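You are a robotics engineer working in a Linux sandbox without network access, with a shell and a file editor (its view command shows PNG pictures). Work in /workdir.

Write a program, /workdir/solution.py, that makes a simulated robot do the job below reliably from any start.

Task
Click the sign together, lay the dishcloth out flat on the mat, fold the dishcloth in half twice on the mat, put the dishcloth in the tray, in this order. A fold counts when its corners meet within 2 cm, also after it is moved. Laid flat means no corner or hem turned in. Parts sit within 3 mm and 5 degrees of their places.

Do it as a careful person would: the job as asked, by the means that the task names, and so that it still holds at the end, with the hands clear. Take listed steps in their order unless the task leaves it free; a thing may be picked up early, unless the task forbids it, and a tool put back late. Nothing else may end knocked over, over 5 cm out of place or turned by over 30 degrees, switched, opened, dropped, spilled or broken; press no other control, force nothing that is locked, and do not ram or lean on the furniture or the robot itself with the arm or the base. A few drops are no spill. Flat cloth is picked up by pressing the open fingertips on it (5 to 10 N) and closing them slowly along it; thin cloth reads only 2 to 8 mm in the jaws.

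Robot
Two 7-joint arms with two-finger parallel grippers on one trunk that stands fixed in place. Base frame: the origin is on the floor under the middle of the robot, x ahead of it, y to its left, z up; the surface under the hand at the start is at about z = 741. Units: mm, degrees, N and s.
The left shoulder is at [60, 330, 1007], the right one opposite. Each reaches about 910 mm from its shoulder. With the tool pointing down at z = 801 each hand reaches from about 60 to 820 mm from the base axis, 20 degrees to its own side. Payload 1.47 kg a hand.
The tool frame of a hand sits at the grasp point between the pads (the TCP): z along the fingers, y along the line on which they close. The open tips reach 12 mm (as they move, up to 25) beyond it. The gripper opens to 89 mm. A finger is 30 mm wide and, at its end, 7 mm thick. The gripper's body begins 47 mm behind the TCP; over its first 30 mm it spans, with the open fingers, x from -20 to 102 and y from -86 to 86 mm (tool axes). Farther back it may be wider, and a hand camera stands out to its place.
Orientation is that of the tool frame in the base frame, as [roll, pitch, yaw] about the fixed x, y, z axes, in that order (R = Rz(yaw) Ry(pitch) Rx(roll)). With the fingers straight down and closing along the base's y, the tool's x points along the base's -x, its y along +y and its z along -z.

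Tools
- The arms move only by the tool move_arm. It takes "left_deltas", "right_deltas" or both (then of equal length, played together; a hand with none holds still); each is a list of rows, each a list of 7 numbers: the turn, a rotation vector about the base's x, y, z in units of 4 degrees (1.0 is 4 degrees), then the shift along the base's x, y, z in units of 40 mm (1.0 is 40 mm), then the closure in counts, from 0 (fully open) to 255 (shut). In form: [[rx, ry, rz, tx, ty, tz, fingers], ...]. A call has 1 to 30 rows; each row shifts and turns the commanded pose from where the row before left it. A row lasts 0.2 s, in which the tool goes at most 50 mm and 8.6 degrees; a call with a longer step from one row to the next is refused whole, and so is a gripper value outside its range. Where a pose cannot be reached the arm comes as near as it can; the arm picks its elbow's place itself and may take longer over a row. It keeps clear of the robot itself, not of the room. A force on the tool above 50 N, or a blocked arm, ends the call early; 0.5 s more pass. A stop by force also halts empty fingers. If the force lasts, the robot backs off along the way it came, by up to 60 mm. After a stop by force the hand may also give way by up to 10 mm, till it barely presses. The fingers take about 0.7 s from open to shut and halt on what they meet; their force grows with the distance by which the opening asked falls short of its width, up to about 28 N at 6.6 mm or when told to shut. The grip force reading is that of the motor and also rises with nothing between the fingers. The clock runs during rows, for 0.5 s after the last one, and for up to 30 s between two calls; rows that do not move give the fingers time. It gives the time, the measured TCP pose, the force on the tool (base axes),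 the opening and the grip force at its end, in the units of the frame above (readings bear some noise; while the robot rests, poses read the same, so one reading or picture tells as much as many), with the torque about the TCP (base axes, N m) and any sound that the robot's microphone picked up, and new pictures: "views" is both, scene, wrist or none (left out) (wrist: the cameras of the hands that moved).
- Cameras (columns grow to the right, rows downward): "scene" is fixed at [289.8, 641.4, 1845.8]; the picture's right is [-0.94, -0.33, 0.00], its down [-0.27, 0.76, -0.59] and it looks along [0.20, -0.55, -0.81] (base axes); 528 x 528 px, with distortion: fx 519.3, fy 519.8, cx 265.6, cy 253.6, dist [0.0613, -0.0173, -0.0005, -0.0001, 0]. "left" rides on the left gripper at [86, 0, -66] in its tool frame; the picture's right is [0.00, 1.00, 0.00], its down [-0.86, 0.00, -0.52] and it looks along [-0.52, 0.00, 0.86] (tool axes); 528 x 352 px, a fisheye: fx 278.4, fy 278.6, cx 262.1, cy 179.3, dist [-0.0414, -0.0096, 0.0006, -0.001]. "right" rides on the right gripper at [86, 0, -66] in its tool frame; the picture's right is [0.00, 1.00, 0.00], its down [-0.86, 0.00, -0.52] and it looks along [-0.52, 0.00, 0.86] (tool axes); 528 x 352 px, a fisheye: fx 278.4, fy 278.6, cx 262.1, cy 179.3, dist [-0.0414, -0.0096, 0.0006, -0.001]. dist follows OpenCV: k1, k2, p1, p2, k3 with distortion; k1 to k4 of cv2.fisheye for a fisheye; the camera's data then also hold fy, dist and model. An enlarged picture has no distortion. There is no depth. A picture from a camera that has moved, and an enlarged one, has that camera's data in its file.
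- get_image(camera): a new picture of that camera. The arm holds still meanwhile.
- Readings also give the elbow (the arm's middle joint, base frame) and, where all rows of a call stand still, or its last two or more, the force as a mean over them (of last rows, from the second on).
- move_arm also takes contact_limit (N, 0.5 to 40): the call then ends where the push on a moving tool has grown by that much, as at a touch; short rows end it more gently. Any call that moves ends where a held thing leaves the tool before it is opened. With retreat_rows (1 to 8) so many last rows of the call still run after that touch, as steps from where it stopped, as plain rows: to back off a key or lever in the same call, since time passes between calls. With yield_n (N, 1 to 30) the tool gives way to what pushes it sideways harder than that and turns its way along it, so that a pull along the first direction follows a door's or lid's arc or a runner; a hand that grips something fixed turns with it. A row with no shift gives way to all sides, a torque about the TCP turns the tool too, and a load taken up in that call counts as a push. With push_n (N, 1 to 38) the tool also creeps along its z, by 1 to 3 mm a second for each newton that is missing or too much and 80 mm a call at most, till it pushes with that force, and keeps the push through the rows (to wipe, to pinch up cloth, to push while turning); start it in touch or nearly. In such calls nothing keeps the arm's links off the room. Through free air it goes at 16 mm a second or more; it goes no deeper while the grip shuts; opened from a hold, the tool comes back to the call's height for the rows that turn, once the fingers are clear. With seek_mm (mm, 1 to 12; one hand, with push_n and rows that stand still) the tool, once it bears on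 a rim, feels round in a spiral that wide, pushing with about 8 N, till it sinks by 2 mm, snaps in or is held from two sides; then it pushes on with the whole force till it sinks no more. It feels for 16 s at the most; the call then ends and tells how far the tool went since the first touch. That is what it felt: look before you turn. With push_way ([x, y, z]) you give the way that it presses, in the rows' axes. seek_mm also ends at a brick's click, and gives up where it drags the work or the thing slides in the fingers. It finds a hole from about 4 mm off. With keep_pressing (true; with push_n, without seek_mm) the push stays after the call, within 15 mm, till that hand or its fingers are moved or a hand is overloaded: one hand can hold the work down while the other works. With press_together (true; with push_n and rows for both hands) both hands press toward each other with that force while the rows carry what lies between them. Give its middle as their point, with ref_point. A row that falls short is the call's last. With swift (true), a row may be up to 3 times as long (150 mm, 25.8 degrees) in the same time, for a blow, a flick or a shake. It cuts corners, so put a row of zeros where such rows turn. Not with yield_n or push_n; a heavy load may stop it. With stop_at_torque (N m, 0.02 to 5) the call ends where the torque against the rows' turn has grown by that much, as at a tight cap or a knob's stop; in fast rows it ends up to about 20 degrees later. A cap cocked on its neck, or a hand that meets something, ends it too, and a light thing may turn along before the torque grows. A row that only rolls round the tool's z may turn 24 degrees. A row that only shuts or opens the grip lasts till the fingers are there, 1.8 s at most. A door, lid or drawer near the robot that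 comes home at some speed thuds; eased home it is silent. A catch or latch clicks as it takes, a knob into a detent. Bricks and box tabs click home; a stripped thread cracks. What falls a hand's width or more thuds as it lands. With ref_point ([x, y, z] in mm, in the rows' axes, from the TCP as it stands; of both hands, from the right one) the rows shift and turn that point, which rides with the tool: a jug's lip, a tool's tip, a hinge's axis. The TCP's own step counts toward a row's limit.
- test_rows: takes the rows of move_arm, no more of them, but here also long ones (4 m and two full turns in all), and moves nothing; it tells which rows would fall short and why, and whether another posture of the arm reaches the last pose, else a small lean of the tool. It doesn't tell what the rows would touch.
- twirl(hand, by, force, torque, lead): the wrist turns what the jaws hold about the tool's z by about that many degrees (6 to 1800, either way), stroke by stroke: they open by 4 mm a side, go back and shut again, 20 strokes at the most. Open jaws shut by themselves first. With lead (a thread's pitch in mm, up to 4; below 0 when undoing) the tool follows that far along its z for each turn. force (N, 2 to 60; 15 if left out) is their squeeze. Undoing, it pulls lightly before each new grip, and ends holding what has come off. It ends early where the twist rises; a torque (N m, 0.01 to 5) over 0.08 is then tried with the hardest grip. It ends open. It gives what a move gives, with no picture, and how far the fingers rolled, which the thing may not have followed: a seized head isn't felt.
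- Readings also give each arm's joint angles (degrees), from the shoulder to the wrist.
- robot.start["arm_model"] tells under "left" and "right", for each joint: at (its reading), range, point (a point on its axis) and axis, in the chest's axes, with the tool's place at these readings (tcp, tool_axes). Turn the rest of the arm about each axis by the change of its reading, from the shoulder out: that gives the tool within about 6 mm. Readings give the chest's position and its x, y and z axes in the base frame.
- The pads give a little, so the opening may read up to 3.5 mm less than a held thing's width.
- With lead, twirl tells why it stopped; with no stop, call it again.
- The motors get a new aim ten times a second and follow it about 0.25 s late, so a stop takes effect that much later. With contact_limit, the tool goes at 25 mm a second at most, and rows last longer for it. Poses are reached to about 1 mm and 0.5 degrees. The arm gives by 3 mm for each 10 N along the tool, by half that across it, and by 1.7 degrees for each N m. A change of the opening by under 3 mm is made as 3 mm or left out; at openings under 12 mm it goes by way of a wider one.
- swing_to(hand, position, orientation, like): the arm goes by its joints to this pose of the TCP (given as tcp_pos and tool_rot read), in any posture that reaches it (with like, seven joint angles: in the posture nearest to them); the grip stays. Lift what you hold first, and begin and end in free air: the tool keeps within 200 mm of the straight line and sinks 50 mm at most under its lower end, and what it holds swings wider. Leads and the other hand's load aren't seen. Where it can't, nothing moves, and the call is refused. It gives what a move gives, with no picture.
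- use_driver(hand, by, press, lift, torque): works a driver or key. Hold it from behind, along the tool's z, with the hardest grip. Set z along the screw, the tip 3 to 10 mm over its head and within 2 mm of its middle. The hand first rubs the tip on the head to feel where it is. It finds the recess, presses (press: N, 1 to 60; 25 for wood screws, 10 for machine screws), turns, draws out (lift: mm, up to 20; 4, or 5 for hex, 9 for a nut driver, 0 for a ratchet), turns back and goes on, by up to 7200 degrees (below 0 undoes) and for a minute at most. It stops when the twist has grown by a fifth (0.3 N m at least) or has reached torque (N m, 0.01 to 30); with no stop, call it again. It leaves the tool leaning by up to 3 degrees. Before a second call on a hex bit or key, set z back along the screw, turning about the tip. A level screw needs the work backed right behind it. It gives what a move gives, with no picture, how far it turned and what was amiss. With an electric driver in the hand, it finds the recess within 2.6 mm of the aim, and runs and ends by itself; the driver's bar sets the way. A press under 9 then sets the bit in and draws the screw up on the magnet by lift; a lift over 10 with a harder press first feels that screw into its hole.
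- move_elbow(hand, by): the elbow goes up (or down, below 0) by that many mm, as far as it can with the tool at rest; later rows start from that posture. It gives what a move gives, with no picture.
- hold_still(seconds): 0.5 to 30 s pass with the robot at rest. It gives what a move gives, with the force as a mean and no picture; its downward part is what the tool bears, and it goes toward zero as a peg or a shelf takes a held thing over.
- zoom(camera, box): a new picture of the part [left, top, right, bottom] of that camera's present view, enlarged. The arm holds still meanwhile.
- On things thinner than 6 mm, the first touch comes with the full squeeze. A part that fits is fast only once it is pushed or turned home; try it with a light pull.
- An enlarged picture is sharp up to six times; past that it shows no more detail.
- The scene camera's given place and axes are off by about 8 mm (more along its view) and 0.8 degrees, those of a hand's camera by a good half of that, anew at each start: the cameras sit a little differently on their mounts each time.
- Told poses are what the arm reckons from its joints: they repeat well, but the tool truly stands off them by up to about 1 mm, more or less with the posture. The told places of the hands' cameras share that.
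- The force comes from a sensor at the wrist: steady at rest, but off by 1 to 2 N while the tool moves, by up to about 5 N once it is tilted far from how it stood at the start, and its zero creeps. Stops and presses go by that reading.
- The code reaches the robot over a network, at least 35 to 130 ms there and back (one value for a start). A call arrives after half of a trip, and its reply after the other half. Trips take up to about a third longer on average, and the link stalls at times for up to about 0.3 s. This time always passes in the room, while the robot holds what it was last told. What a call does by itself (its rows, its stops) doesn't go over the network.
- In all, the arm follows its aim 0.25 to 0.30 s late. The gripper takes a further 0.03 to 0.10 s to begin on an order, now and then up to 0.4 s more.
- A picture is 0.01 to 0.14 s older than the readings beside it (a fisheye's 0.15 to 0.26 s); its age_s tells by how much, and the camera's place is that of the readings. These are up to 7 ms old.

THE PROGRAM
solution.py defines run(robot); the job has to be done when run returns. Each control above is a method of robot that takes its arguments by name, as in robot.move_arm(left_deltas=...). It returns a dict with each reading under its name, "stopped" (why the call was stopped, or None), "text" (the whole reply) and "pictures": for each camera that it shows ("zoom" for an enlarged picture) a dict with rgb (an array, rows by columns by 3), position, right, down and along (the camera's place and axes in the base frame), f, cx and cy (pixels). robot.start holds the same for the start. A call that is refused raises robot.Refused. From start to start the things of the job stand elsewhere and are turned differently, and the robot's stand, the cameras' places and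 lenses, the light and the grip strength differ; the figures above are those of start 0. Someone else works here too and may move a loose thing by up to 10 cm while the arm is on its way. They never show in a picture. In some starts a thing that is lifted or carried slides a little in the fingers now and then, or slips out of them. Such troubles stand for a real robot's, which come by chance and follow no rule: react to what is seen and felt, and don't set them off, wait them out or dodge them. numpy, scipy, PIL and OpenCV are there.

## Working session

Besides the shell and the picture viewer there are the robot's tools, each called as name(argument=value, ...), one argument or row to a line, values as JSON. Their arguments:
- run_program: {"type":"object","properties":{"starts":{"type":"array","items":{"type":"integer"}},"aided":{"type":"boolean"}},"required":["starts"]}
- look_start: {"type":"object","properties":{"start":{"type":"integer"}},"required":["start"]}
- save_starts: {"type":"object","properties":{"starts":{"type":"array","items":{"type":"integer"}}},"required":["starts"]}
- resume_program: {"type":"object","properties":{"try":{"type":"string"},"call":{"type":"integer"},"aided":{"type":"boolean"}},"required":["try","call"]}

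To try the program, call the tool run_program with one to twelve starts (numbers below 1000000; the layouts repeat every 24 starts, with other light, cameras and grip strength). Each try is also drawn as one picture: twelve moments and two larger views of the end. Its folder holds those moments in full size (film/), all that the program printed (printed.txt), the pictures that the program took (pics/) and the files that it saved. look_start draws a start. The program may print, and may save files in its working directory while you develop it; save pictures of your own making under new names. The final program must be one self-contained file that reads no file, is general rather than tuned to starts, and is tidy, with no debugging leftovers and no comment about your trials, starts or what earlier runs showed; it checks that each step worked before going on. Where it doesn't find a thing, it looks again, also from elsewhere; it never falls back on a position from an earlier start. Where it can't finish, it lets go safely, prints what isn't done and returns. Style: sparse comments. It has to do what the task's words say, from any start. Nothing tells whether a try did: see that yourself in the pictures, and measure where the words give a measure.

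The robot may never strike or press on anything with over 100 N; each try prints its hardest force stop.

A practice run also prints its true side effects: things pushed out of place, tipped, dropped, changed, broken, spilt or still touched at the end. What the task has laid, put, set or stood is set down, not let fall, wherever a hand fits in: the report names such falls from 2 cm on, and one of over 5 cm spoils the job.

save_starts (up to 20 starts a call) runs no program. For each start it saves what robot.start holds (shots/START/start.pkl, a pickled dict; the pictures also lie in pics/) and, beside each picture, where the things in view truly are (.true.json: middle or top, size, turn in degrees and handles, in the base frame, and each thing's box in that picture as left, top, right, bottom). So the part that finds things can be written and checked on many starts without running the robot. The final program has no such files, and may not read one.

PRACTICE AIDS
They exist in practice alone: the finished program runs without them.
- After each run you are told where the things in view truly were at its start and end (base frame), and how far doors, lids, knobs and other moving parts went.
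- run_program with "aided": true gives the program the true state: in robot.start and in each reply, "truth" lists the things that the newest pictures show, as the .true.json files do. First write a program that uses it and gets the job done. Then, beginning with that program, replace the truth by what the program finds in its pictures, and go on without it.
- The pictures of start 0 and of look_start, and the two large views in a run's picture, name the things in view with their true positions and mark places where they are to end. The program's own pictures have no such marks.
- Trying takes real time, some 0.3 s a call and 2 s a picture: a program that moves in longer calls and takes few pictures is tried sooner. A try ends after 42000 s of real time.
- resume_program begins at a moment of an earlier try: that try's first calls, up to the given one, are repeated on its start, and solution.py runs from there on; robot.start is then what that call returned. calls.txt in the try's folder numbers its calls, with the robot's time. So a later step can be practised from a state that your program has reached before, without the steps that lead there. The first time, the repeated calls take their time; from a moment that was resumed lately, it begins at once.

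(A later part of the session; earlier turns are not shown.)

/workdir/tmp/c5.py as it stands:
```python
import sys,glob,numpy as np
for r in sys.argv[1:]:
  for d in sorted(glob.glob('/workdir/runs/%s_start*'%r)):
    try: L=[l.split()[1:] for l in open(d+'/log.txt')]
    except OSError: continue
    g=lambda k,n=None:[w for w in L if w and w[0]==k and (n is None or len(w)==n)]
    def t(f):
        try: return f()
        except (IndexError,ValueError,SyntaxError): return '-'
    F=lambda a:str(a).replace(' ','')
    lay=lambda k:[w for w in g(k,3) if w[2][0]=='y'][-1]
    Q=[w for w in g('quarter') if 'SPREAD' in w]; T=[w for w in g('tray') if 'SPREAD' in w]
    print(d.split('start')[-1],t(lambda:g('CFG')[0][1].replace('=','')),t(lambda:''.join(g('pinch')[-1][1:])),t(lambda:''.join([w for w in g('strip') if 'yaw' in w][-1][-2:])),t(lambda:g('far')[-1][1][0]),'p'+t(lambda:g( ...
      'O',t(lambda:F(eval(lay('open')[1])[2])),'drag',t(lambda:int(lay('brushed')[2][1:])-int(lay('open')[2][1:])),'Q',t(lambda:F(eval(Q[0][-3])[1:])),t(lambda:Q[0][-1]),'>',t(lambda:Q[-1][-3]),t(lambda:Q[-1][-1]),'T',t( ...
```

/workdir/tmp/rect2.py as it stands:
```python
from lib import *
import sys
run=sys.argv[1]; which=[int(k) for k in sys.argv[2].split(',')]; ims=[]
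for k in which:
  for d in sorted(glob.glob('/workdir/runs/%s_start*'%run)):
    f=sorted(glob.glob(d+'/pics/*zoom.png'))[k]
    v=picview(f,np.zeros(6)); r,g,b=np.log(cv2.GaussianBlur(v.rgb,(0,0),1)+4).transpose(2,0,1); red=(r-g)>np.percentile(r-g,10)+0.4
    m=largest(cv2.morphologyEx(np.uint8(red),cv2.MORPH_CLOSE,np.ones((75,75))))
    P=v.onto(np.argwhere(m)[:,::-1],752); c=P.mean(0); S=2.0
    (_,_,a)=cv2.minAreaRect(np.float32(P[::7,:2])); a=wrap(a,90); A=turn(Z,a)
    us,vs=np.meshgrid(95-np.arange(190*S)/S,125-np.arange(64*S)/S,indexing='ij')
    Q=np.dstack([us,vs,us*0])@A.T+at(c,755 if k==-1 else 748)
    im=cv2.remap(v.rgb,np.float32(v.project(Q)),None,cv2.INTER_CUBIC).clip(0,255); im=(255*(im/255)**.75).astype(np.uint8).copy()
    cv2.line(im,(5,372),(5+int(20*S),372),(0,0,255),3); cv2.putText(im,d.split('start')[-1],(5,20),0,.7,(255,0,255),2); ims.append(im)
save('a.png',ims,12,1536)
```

run_program(
  starts=[76,77,78,79,80,82,83,85,89,91,94,95],
  aided=true,
)

```text
start 76: the program ran to its end; ended at 326 s after 179 calls; force stops 0; side effects: none; picture: runs/164_start76/film.png
truly, at the start (base frame, mm): card frame middle [619.0, -209.0, 769.0], turned 18.0 degrees; offer card middle [644.0, 78.0, 778.0], turned -92.0 degrees; header clip middle [706.0, 148.0, 755.0], turned 96.0 degrees; sign post middle [659.0, -328.0, 749.0], turned 115.0 degrees; sign post middle [742.0, -320.0, 749.0], turned -153.0 degrees; dishcloth middle [402.0, 270.0, 739.0], its own corners [[249.0, 472.0, 741.0], [223.0, 204.0, 671.0], [547.0, 77.0, 742.0], [631.0, 345.0, 741.0]], 100% lying open; mat top [440.0, -150.0, 741.0], turned -90.0 degrees; show tray top [490.0, -585.0, 744.0], turned -92.0 degrees
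truly, at the end (base frame, mm): card frame middle [619.0, -209.0, 769.0], turned 18.0 degrees; offer card middle [644.0, 78.0, 778.0], turned -92.0 degrees; header clip middle [706.0, 148.0, 755.0], turned 96.0 degrees; sign post middle [659.0, -328.0, 749.0], turned 115.0 degrees; sign post middle [742.0, -320.0, 749.0], turned -153.0 degrees; dishcloth middle [424.0, -571.0, 750.0], its own corners [[499.0, -484.0, 760.0], [492.0, -479.0, 755.0], [492.0, -478.0, 753.0], [491.0, -480.0, 749.0]], 27% lying open; mat top [440.0, -150.0, 741.0], turned -90.0 degrees; show tray top [490.0, -585.0, 744.0], turned -92.0 degrees; tray middle [490.0, -585.0, 771.0], turned -92.0 degrees

start 77: the program ran to its end; ended at 276 s after 155 calls; force stops 0; side effects: none; picture: runs/164_start77/film.png
truly, at the start (base frame, mm): card frame middle [683.0, -55.0, 768.0], turned -178.0 degrees; offer card middle [697.0, 162.0, 778.0], turned -103.0 degrees; header clip middle [634.0, 251.0, 755.0], turned 95.0 degrees; sign post middle [738.0, -223.0, 749.0], turned 125.0 degrees; sign post middle [677.0, -166.0, 749.0], turned -86.0 degrees; dishcloth middle [400.0, 307.0, 739.0], its own corners [[221.0, 406.0, 675.0], [227.0, 132.0, 738.0], [622.0, 213.0, 741.0], [561.0, 488.0, 741.0]], 100% lying open; mat top [440.0, -50.0, 741.0], turned -90.0 degrees; show tray top [524.0, -487.0, 744.0], turned -81.0 degrees; sign foot middle [665.0, 50.0, 752.0], turned -90.0 degrees; card block middle [696.0, 162.0, 750.0], turned -103.0 degrees; tray middle [524.0, -487.0, 771.0], turned -81.0 degrees
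truly, at the end (base frame, mm): card frame middle [683.0, -55.0, 768.0], turned -178.0 degrees; offer card middle [697.0, 162.0, 778.0], turned -103.0 degrees; header clip middle [634.0, 251.0, 755.0], turned 95.0 degrees; sign post middle [738.0, -223.0, 749.0], turned 125.0 degrees; sign post middle [677.0, -166.0, 749.0], turned -86.0 degrees; dishcloth middle [517.0, -472.0, 750.0], its own corners [[574.0, -373.0, 758.0], [566.0, -373.0, 760.0], [564.0, -367.0, 764.0], [567.0, -371.0, 757.0]], 27% lying open; mat top [440.0, -50.0, 741.0], turned -90.0 degrees; show tray top [524.0, -487.0, 744.0], turned -81.0 degrees; tray middle [524.0, -487.0, 771.0], turned -81.0 degrees

start 78: the program ran to its end; ended at 299 s after 162 calls; force stops 0; side effects: none; picture: runs/164_start78/film.png
truly, at the start (base frame, mm): card frame middle [730.0, -184.0, 768.0], turned 11.0 degrees; offer card middle [705.0, 273.0, 778.0], turned -88.0 degrees; header clip middle [632.0, 271.0, 755.0], turned 58.0 degrees; sign post middle [732.0, 163.0, 749.0], turned -108.0 degrees; sign post middle [698.0, 32.0, 749.0], turned -12.0 degrees; dishcloth middle [421.0, 375.0, 740.0], its own corners [[241.0, 553.0, 741.0], [213.0, 275.0, 709.0], [593.0, 205.0, 742.0], [638.0, 483.0, 741.0]], 100% lying open; mat top [440.0, 50.0, 741.0], turned -90.0 degrees; show tray top [475.0, -394.0, 744.0], turned -90.0 degrees; tray middle [475.0, -394.0, 771.0], turned -90.0 degrees; sign foot middle [665.0, 150.0, 752.0], turned -90.0 degrees; card block middle [703.0, 273.0, 750.0], turned -88.0 degrees
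truly, at the end (base frame, mm): card frame middle [730.0, -184.0, 768.0], turned 11.0 degrees; offer card middle [705.0, 273.0, 778.0], turned -88.0 degrees; header clip middle [632.0, 271.0, 755.0], turned 58.0 degrees; sign post middle [732.0, 163.0, 749.0], turned -108.0 degrees; sign post middle [698.0, 32.0, 749.0], turned -12.0 degrees; dishcloth middle [451.0, -382.0, 749.0], its own corners [[516.0, -290.0, 758.0], [513.0, -286.0, 756.0], [518.0, -286.0, 754.0], [519.0, -290.0, 748.0]], 26% lying open; mat top [440.0, 50.0, 741.0], turned -90.0 degrees; show tray top [475.0, -394.0, 744.0], turned -90.0 degrees; tray middle [475.0, -394.0, 771.0], turned -90.0 degrees

start 79: the program ran to its end; ended at 298 s after 157 calls; force stops 0; side effects: none; picture: runs/164_start79/film.png
truly, at the start (base frame, mm): card frame middle [712.0, -244.0, 768.0], turned 175.0 degrees; offer card middle [581.0, 219.0, 778.0], turned -60.0 degrees; header clip middle [592.0, 334.0, 755.0], turned -137.0 degrees; sign post middle [651.0, -147.0, 749.0], turned -98.0 degrees; sign post middle [597.0, -94.0, 749.0], turned 95.0 degrees; dishcloth middle [361.0, 337.0, 739.0], its own corners [[212.0, 542.0, 741.0], [173.0, 276.0, 679.0], [502.0, 141.0, 742.0], [592.0, 407.0, 741.0]], 100% lying open; mat top [390.0, -50.0, 741.0], turned -90.0 degrees; show tray top [499.0, -434.0, 744.0], turned -95.0 degrees; card block middle [579.0, 218.0, 750.0], turned -60.0 degrees; sign foot middle [615.0, 50.0, 752.0], turned -90.0 degrees; leaflet middle [812.0, 90.0, 873.0], turned -90.0 degrees
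truly, at the end (base frame, mm): card frame middle [712.0, -244.0, 768.0], turned 175.0 degrees; offer card middle [581.0, 219.0, 778.0], turned -60.0 degrees; header clip middle [585.0, 335.0, 755.0], turned -144.0 degrees; sign post middle [651.0, -147.0, 749.0], turned -98.0 degrees; sign post middle [597.0, -94.0, 749.0], turned 95.0 degrees; dishcloth middle [433.0, -418.0, 750.0], its own corners [[500.0, -328.0, 761.0], [495.0, -325.0, 759.0], [499.0, -324.0, 758.0], [502.0, -327.0, 752.0]], 26% lying open; mat top [390.0, -50.0, 741.0], turned -90.0 degrees; show tray top [499.0, -434.0, 744.0], turned -95.0 degrees; tray middle [499.0, -434.0, 771.0], turned -95.0 degrees

start 80: the program ran to its end; ended at 378 s after 198 calls; force stops 0; side effects: none; picture: runs/164_start80/film.png
truly, at the start (base frame, mm): card frame middle [684.0, -127.0, 768.0], turned -114.0 degrees; offer card middle [679.0, 257.0, 778.0], turned -88.0 degrees; header clip middle [702.0, 403.0, 755.0], turned 6.0 degrees; sign post middle [610.0, 261.0, 749.0], turned -27.0 degrees; sign post middle [803.0, -183.0, 749.0], turned 130.0 degrees; dishcloth middle [409.0, 314.0, 740.0], its own corners [[273.0, 526.0, 741.0], [222.0, 265.0, 677.0], [545.0, 121.0, 742.0], [633.0, 347.0, 741.0]], 97% lying open; mat top [440.0, 0.0, 741.0], turned -90.0 degrees; show tray top [522.0, -421.0, 744.0], turned -87.0 degrees; card block middle [677.0, 256.0, 750.0], turned -88.0 degrees; sign foot middle [665.0, 100.0, 752.0], turned -90.0 degrees; tray middle [522.0, -421.0, 771.0], turned -87.0 degrees
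truly, at the end (base frame, mm): card frame middle [684.0, -127.0, 768.0], turned -114.0 degrees; offer card middle [679.0, 257.0, 778.0], turned -88.0 degrees; header clip middle [702.0, 403.0, 755.0], turned 6.0 degrees; sign post middle [610.0, 261.0, 749.0], turned -27.0 degrees; sign post middle [803.0, -183.0, 749.0], turned 130.0 degrees; dishcloth middle [467.0, -410.0, 750.0], its own corners [[529.0, -316.0, 763.0], [528.0, -316.0, 756.0], [528.0, -311.0, 757.0], [530.0, -315.0, 749.0]], 26% lying open; mat top [440.0, 0.0, 741.0], turned -90.0 degrees; show tray top [522.0, -421.0, 744.0], turned -87.0 degrees; tray middle [522.0, -421.0, 771.0], turned -87.0 degrees

start 82: the program ran to its end; ended at 289 s after 156 calls; force stops 0; side effects: none; picture: runs/164_start82/film.png
truly, at the start (base frame, mm): card frame middle [700.0, -240.0, 768.0], turned -79.0 degrees; offer card middle [743.0, 162.0, 778.0], turned -100.0 degrees; header clip middle [721.0, 269.0, 755.0], turned -3.0 degrees; sign post middle [676.0, -98.0, 750.0], turned -20.0 degrees; sign post middle [767.0, -70.0, 749.0], turned 109.0 degrees; dishcloth middle [461.0, 312.0, 740.0], its own corners [[267.0, 431.0, 698.0], [274.0, 153.0, 736.0], [673.0, 198.0, 741.0], [637.0, 477.0, 741.0]], 100% lying open; mat top [490.0, -50.0, 741.0], turned -90.0 degrees; show tray top [592.0, -472.0, 744.0], turned -91.0 degrees; sign foot middle [715.0, 50.0, 752.0], turned -90.0 degrees
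truly, at the end (base frame, mm): card frame middle [700.0, -240.0, 768.0], turned -79.0 degrees; offer card middle [743.0, 162.0, 778.0], turned -100.0 degrees; header clip middle [721.0, 269.0, 755.0], turned -3.0 degrees; sign post middle [676.0, -98.0, 750.0], turned -20.0 degrees; sign post middle [767.0, -70.0, 749.0], turned 109.0 degrees; dishcloth middle [527.0, -455.0, 750.0], its own corners [[626.0, -381.0, 748.0], [601.0, -359.0, 764.0], [587.0, -363.0, 755.0], [590.0, -371.0, 745.0]], 28% lying open; mat top [490.0, -50.0, 741.0], turned -90.0 degrees; show tray top [592.0, -472.0, 744.0], turned -91.0 degrees; tray middle [592.0, -472.0, 771.0], turned -91.0 degrees

start 83: the program ran to its end; ended at 304 s after 166 calls; force stops 0; side effects: none; picture: runs/164_start83/film.png
truly, at the start (base frame, mm): card frame middle [715.0, -44.0, 768.0], turned 104.0 degrees; offer card middle [625.0, 317.0, 778.0], turned -119.0 degrees; header clip middle [758.0, 407.0, 755.0], turned -20.0 degrees; sign post middle [694.0, -169.0, 749.0], turned -71.0 degrees; sign post middle [615.0, 53.0, 750.0], turned -17.0 degrees; dishcloth middle [400.0, 460.0, 739.0], its own corners [[233.0, 651.0, 740.0], [225.0, 379.0, 673.0], [556.0, 276.0, 742.0], [623.0, 549.0, 741.0]], 99% lying open; mat top [440.0, 50.0, 741.0], turned -90.0 degrees; show tray top [565.0, -367.0, 744.0], turned -94.0 degrees; card block middle [623.0, 318.0, 750.0], turned -119.0 degrees; tray middle [565.0, -367.0, 771.0], turned -94.0 degrees; sign foot middle [665.0, 150.0, 752.0], turned -90.0 degrees
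truly, at the end (base frame, mm): card frame middle [715.0, -44.0, 768.0], turned 104.0 degrees; offer card middle [625.0, 317.0, 778.0], turned -119.0 degrees; header clip middle [758.0, 407.0, 755.0], turned -20.0 degrees; sign post middle [694.0, -169.0, 749.0], turned -71.0 degrees; sign post middle [615.0, 53.0, 750.0], turned -17.0 degrees; dishcloth middle [493.0, -355.0, 752.0], its own corners [[549.0, -265.0, 767.0], [546.0, -257.0, 758.0], [551.0, -257.0, 757.0], [553.0, -260.0, 751.0]], 26% lying open; mat top [440.0, 50.0, 741.0], turned -90.0 degrees; show tray top [565.0, -367.0, 744.0], turned -94.0 degrees; tray middle [565.0, -367.0, 771.0], turned -94.0 degrees; stock carton middle [870.0, -470.0, 795.0], turned -90.0 degrees

start 85: the program ran to its end; ended at 322 s after 174 calls; force stops 0; side effects: none; picture: runs/164_start85/film.png
truly, at the start (base frame, mm): card frame middle [709.0, -202.0, 768.0], turned -128.0 degrees; offer card middle [615.0, 223.0, 778.0], turned -64.0 degrees; header clip middle [547.0, 405.0, 755.0], turned 57.0 degrees; sign post middle [599.0, -66.0, 775.0], turned -109.0 degrees; sign post middle [591.0, -142.0, 749.0], turned -141.0 degrees; dishcloth middle [373.0, 349.0, 742.0], its own corners [[222.0, 549.0, 741.0], [165.0, 282.0, 697.0], [521.0, 160.0, 742.0], [585.0, 426.0, 751.0]], 100% lying open; mat top [390.0, -50.0, 741.0], turned -90.0 degrees; show tray top [501.0, -437.0, 744.0], turned -84.0 degrees; card block middle [613.0, 223.0, 750.0], turned -64.0 degrees; sign foot middle [615.0, 50.0, 752.0], turned -90.0 degrees; tray middle [501.0, -437.0, 771.0], turned -84.0 degrees; leaflet middle [774.0, 87.0, 873.0], turned -91.0 degrees
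truly, at the end (base frame, mm): card frame middle [709.0, -202.0, 768.0], turned -128.0 degrees; offer card middle [615.0, 223.0, 778.0], turned -64.0 degrees; header clip middle [547.0, 405.0, 755.0], turned 57.0 degrees; sign post middle [599.0, -66.0, 775.0], turned -109.0 degrees; sign post middle [591.0, -142.0, 749.0], turned -141.0 degrees; dishcloth middle [441.0, -434.0, 750.0], its own corners [[495.0, -327.0, 758.0], [494.0, -330.0, 751.0], [493.0, -332.0, 748.0], [498.0, -339.0, 745.0]], 26% lying open; mat top [390.0, -50.0, 741.0], turned -90.0 degrees; show tray top [501.0, -437.0, 744.0], turned -84.0 degrees; tray middle [501.0, -437.0, 771.0], turned -84.0 degrees

start 89: the program ran to its end; ended at 297 s after 158 calls; force stops 0; side effects: none; picture: runs/164_start89/film.png
truly, at the start (base frame, mm): card frame middle [640.0, -146.0, 769.0], turned -168.0 degrees; offer card middle [687.0, 216.0, 778.0], turned -70.0 degrees; header clip middle [716.0, 326.0, 755.0], turned -90.0 degrees; sign post middle [650.0, -49.0, 749.0], turned 162.0 degrees; sign post middle [723.0, -103.0, 749.0], turned -98.0 degrees; dishcloth middle [384.0, 328.0, 736.0], its own corners [[230.0, 485.0, 689.0], [228.0, 206.0, 674.0], [569.0, 178.0, 742.0], [584.0, 459.0, 741.0]], 92% lying open; mat top [440.0, 0.0, 741.0], turned -90.0 degrees; show tray top [495.0, -425.0, 744.0], turned -99.0 degrees; tray middle [495.0, -425.0, 771.0], turned -99.0 degrees; card block middle [686.0, 216.0, 750.0], turned -70.0 degrees; sign foot middle [665.0, 100.0, 752.0], turned -90.0 degrees; leaflet middle [860.0, 113.0, 873.0], turned -88.0 degrees; stock carton middle [870.0, -520.0, 795.0], turned -90.0 degrees
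truly, at the end (base frame, mm): card frame middle [640.0, -146.0, 769.0], turned -168.0 degrees; offer card middle [687.0, 216.0, 778.0], turned -70.0 degrees; header clip middle [716.0, 326.0, 755.0], turned -90.0 degrees; sign post middle [650.0, -49.0, 749.0], turned 162.0 degrees; sign post middle [723.0, -103.0, 749.0], turned -98.0 degrees; dishcloth middle [427.0, -401.0, 751.0], its own corners [[498.0, -314.0, 761.0], [496.0, -313.0, 761.0], [499.0, -313.0, 760.0], [500.0, -315.0, 756.0]], 26% lying open; mat top [440.0, 0.0, 741.0], turned -90.0 degrees; show tray top [495.0, -425.0, 744.0], turned -99.0 degrees; tray middle [495.0, -425.0, 771.0], turned -99.0 degrees

start 91: the program ran to its end; ended at 288 s after 158 calls; force stops 0; side effects: none; picture: runs/164_start91/film.png
truly, at the start (base frame, mm): card frame middle [669.0, -75.0, 768.0], turned -85.0 degrees; offer card middle [709.0, 313.0, 778.0], turned -87.0 degrees; header clip middle [718.0, 443.0, 755.0], turned -23.0 degrees; sign post middle [704.0, 47.0, 749.0], turned 46.0 degrees; sign post middle [780.0, -97.0, 749.0], turned -25.0 degrees; dishcloth middle [473.0, 459.0, 740.0], its own corners [[259.0, 562.0, 708.0], [298.0, 286.0, 741.0], [694.0, 361.0, 741.0], [638.0, 637.0, 741.0]], 100% lying open; mat top [490.0, 50.0, 741.0], turned -90.0 degrees; show tray top [551.0, -321.0, 744.0], turned -99.0 degrees; tray middle [551.0, -321.0, 771.0], turned -99.0 degrees
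truly, at the end (base frame, mm): card frame middle [669.0, -75.0, 768.0], turned -85.0 degrees; offer card middle [709.0, 313.0, 778.0], turned -87.0 degrees; header clip middle [718.0, 443.0, 755.0], turned -23.0 degrees; sign post middle [704.0, 47.0, 749.0], turned 46.0 degrees; sign post middle [780.0, -97.0, 749.0], turned -25.0 degrees; dishcloth middle [479.0, -302.0, 750.0], its own corners [[558.0, -221.0, 756.0], [554.0, -216.0, 755.0], [562.0, -213.0, 756.0], [532.0, -211.0, 751.0]], 29% lying open; mat top [490.0, 50.0, 741.0], turned -90.0 degrees; show tray top [551.0, -321.0, 744.0], turned -99.0 degrees; tray middle [551.0, -321.0, 771.0], turned -99.0 degrees

start 94: the program ran to its end; ended at 311 s after 160 calls; force stops 0; side effects: none; picture: runs/164_start94/film.png
truly, at the start (base frame, mm): card frame middle [702.0, -204.0, 768.0], turned -170.0 degrees; offer card middle [639.0, 302.0, 778.0], turned -62.0 degrees; header clip middle [679.0, 409.0, 755.0], turned 107.0 degrees; sign post middle [761.0, -99.0, 749.0], turned -139.0 degrees; sign post middle [645.0, -81.0, 749.0], turned -127.0 degrees; dishcloth middle [405.0, 338.0, 739.0], its own corners [[227.0, 515.0, 731.0], [223.0, 237.0, 686.0], [576.0, 168.0, 742.0], [620.0, 446.0, 741.0]], 100% lying open; mat top [440.0, 0.0, 741.0], turned -90.0 degrees; show tray top [540.0, -423.0, 744.0], turned -98.0 degrees; card block middle [637.0, 301.0, 750.0], turned -62.0 degrees; tray middle [540.0, -423.0, 771.0], turned -98.0 degrees; sign foot middle [665.0, 100.0, 752.0], turned -90.0 degrees
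truly, at the end (base frame, mm): card frame middle [702.0, -204.0, 768.0], turned -170.0 degrees; offer card middle [639.0, 302.0, 778.0], turned -62.0 degrees; header clip middle [679.0, 409.0, 755.0], turned 107.0 degrees; sign post middle [761.0, -99.0, 749.0], turned -139.0 degrees; sign post middle [645.0, -81.0, 749.0], turned -127.0 degrees; dishcloth middle [465.0, -399.0, 752.0], its own corners [[526.0, -310.0, 764.0], [521.0, -309.0, 764.0], [528.0, -306.0, 767.0], [530.0, -309.0, 761.0]], 26% lying open; mat top [440.0, 0.0, 741.0], turned -90.0 degrees; show tray top [540.0, -423.0, 744.0], turned -98.0 degrees; tray middle [540.0, -423.0, 771.0], turned -98.0 degrees

start 95: the program ran to its end; ended at 281 s after 158 calls; force stops 0; side effects: none; picture: runs/164_start95/film.png
truly, at the start (base frame, mm): card frame middle [769.0, -265.0, 768.0], turned -172.0 degrees; offer card middle [757.0, 193.0, 778.0], turned -61.0 degrees; header clip middle [639.0, 404.0, 755.0], turned -21.0 degrees; sign post middle [698.0, -104.0, 749.0], turned 169.0 degrees; sign post middle [768.0, 85.0, 749.0], turned 62.0 degrees; dishcloth middle [460.0, 263.0, 740.0], its own corners [[267.0, 393.0, 703.0], [269.0, 113.0, 731.0], [666.0, 141.0, 741.0], [633.0, 399.0, 772.0]], 100% lying open; mat top [490.0, -50.0, 741.0], turned -90.0 degrees; show tray top [537.0, -486.0, 744.0], turned -103.0 degrees; tray middle [537.0, -486.0, 771.0], turned -103.0 degrees; card block middle [756.0, 192.0, 750.0], turned -61.0 degrees; sign foot middle [715.0, 50.0, 752.0], turned -90.0 degrees
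truly, at the end (base frame, mm): card frame middle [769.0, -265.0, 768.0], turned -172.0 degrees; offer card middle [757.0, 193.0, 778.0], turned -61.0 degrees; header clip middle [639.0, 404.0, 755.0], turned -21.0 degrees; sign post middle [698.0, -104.0, 749.0], turned 169.0 degrees; sign post middle [768.0, 85.0, 749.0], turned 62.0 degrees; dishcloth middle [467.0, -458.0, 751.0], its own corners [[544.0, -377.0, 763.0], [537.0, -371.0, 762.0], [542.0, -373.0, 761.0], [544.0, -377.0, 754.0]], 26% lying open; mat top [490.0, -50.0, 741.0], turned -90.0 degrees; show tray top [537.0, -486.0, 744.0], turned -103.0 degrees; tray middle [537.0, -486.0, 771.0], turned -103.0 degrees
```

```bash
cd /workdir && python3 tmp/c5.py 164 | cut -c1-230; cd tmp; rm -f a.png; python3 rect2.py 164 -2,-1
```

```text
76 d111 [2.3,2.3] [1,-1][5,-5] r p2 sc 8/6 4/3 O [8,-2,15] drag 2 Q [[2,3,0],[5,9,7]] 14 > [[1,-1,-2],[1,3,0],[-3,4,7]] 11 T [[1,-2,-4],[0,-1,2],[-7,-6,7]] 14 m0.95
77 d111 [3.1,2.4] [0,-6][5,-7] r p0 sc 7/6 3/3 O [7,-7,14] drag 3 Q [[1,-2,2],[10,7,8]] 18 > [[0,-5,-1],[1,-2,2],[1,2,7]] 11 T [[-2,-4,-7],[-1,-6,-4],[-9,-8,-6]] 13 m0.91
78 d111 [2.4,2.4] [0,-5][5,-7] l p0 sc 8/7 4/4 O [10,1,12] drag 26 Q [[4,4,0],[10,4,11]] 18 > [[1,-5,-2],[3,4,0],[4,-1,9]] 12 T [[-1,-4,-6],[5,0,2],[2,-4,4]] 11 m0.90
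79 d111 [2.4,2.4] [-3,-1][5,-6] r p24 sc 9/6 3/3 O [5,-3,18] drag 2 Q [[0,6,1],[8,13,11]] 22 > [[-1,-1,-1],[1,7,1],[-1,8,10]] 14 T [[-3,-3,-6],[4,-1,1],[-1,-4,3]] 10 m0.91
80 d111 [2.4,4.8] [-1,-6][5,-8] r p0 sc 8/6 4/4 O [6,-7,16] drag 7 Q [[0,0,2],[8,8,10]] 20 > [[0,-6,-1],[0,0,2],[1,2,9]] 13 T [[-2,-4,-8],[0,-5,-1],[-1,-5,6]] 14 m0.89
82 d111 [2.4,2.4] [-1,-6][4,-7] r p0 sc 10/10 10/8 O [7,-1,18] drag 10 Q [[-5,9,1],[-5,10,5]] 17 > [[-1,-5,-1],[-5,10,1],[-11,4,5]] 15 T [[-4,-8,-10],[-14,5,9],[-41,-14,-7]] 44 m0.94
83 d111 [2.5,2.8] [0,-3][5,-7] l p0 sc 8/6 3/3 O [8,-8,19] drag 32 Q [[4,6,4],[9,-5,19]] 22 > [[1,-2,-2],[5,6,2],[7,1,9]] 13 T [[-2,-3,-6],[5,1,1],[3,-8,10]] 17 m0.85
85 d111 [4.4,2.3] [-2,-6][4,-6] r p17 sc 8/6 4/4 O [10,-3,16] drag 1 Q [[3,3,2],[13,13,7]] 25 > [[-2,-5,-1],[2,4,1],[1,6,7]] 14 T [[-4,-7,-3],[-1,2,3],[-3,5,10]] 18 m0.88
89 d111 [5.3,2.5] [-1,-3][4,-7] l p1 sc 9/7 4/4 O [7,2,13] drag 27 Q [[1,5,1],[7,4,11]] 16 > [[-1,-3,-1],[2,5,1],[3,1,10]] 12 T [[-1,-2,-4],[3,0,1],[1,-1,1]] 7 m0.86
91 d111 [2.3,2.3] [48,-30][4,-9] l p52 sc 7/6 3/3 O [8,-5,14] drag 29 Q [[6,4,1],[9,-3,13]] 35 > [[36,-4,0],[7,3,1],[9,-3,9]] 36 T [[30,-1,-5],[8,-4,-1],[3,-8,0]] 30 m0.97
94 d111 [2.3,2.3] [-1,-5][4,-7] r p0 sc 8/6 6/3 O [14,-2,13] drag 2 Q [[7,4,2],[12,2,5]] 16 > [[0,-5,-1],[7,3,2],[4,-2,4]] 11 T [[-2,-3,-6],[7,-3,-3],[2,-4,-3]] 9 m0.87
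95 d111 [2.5,2.5] [-1,-7][5,-7] r p3 sc 8/6 4/4 O [9,-6,16] drag 5 Q [[4,2,2],[10,8,10]] 20 > [[-1,-7,-1],[4,1,2],[3,2,9]] 14 T [[-2,-4,-7],[5,1,1],[-2,-4,2]] 12 m0.86
```

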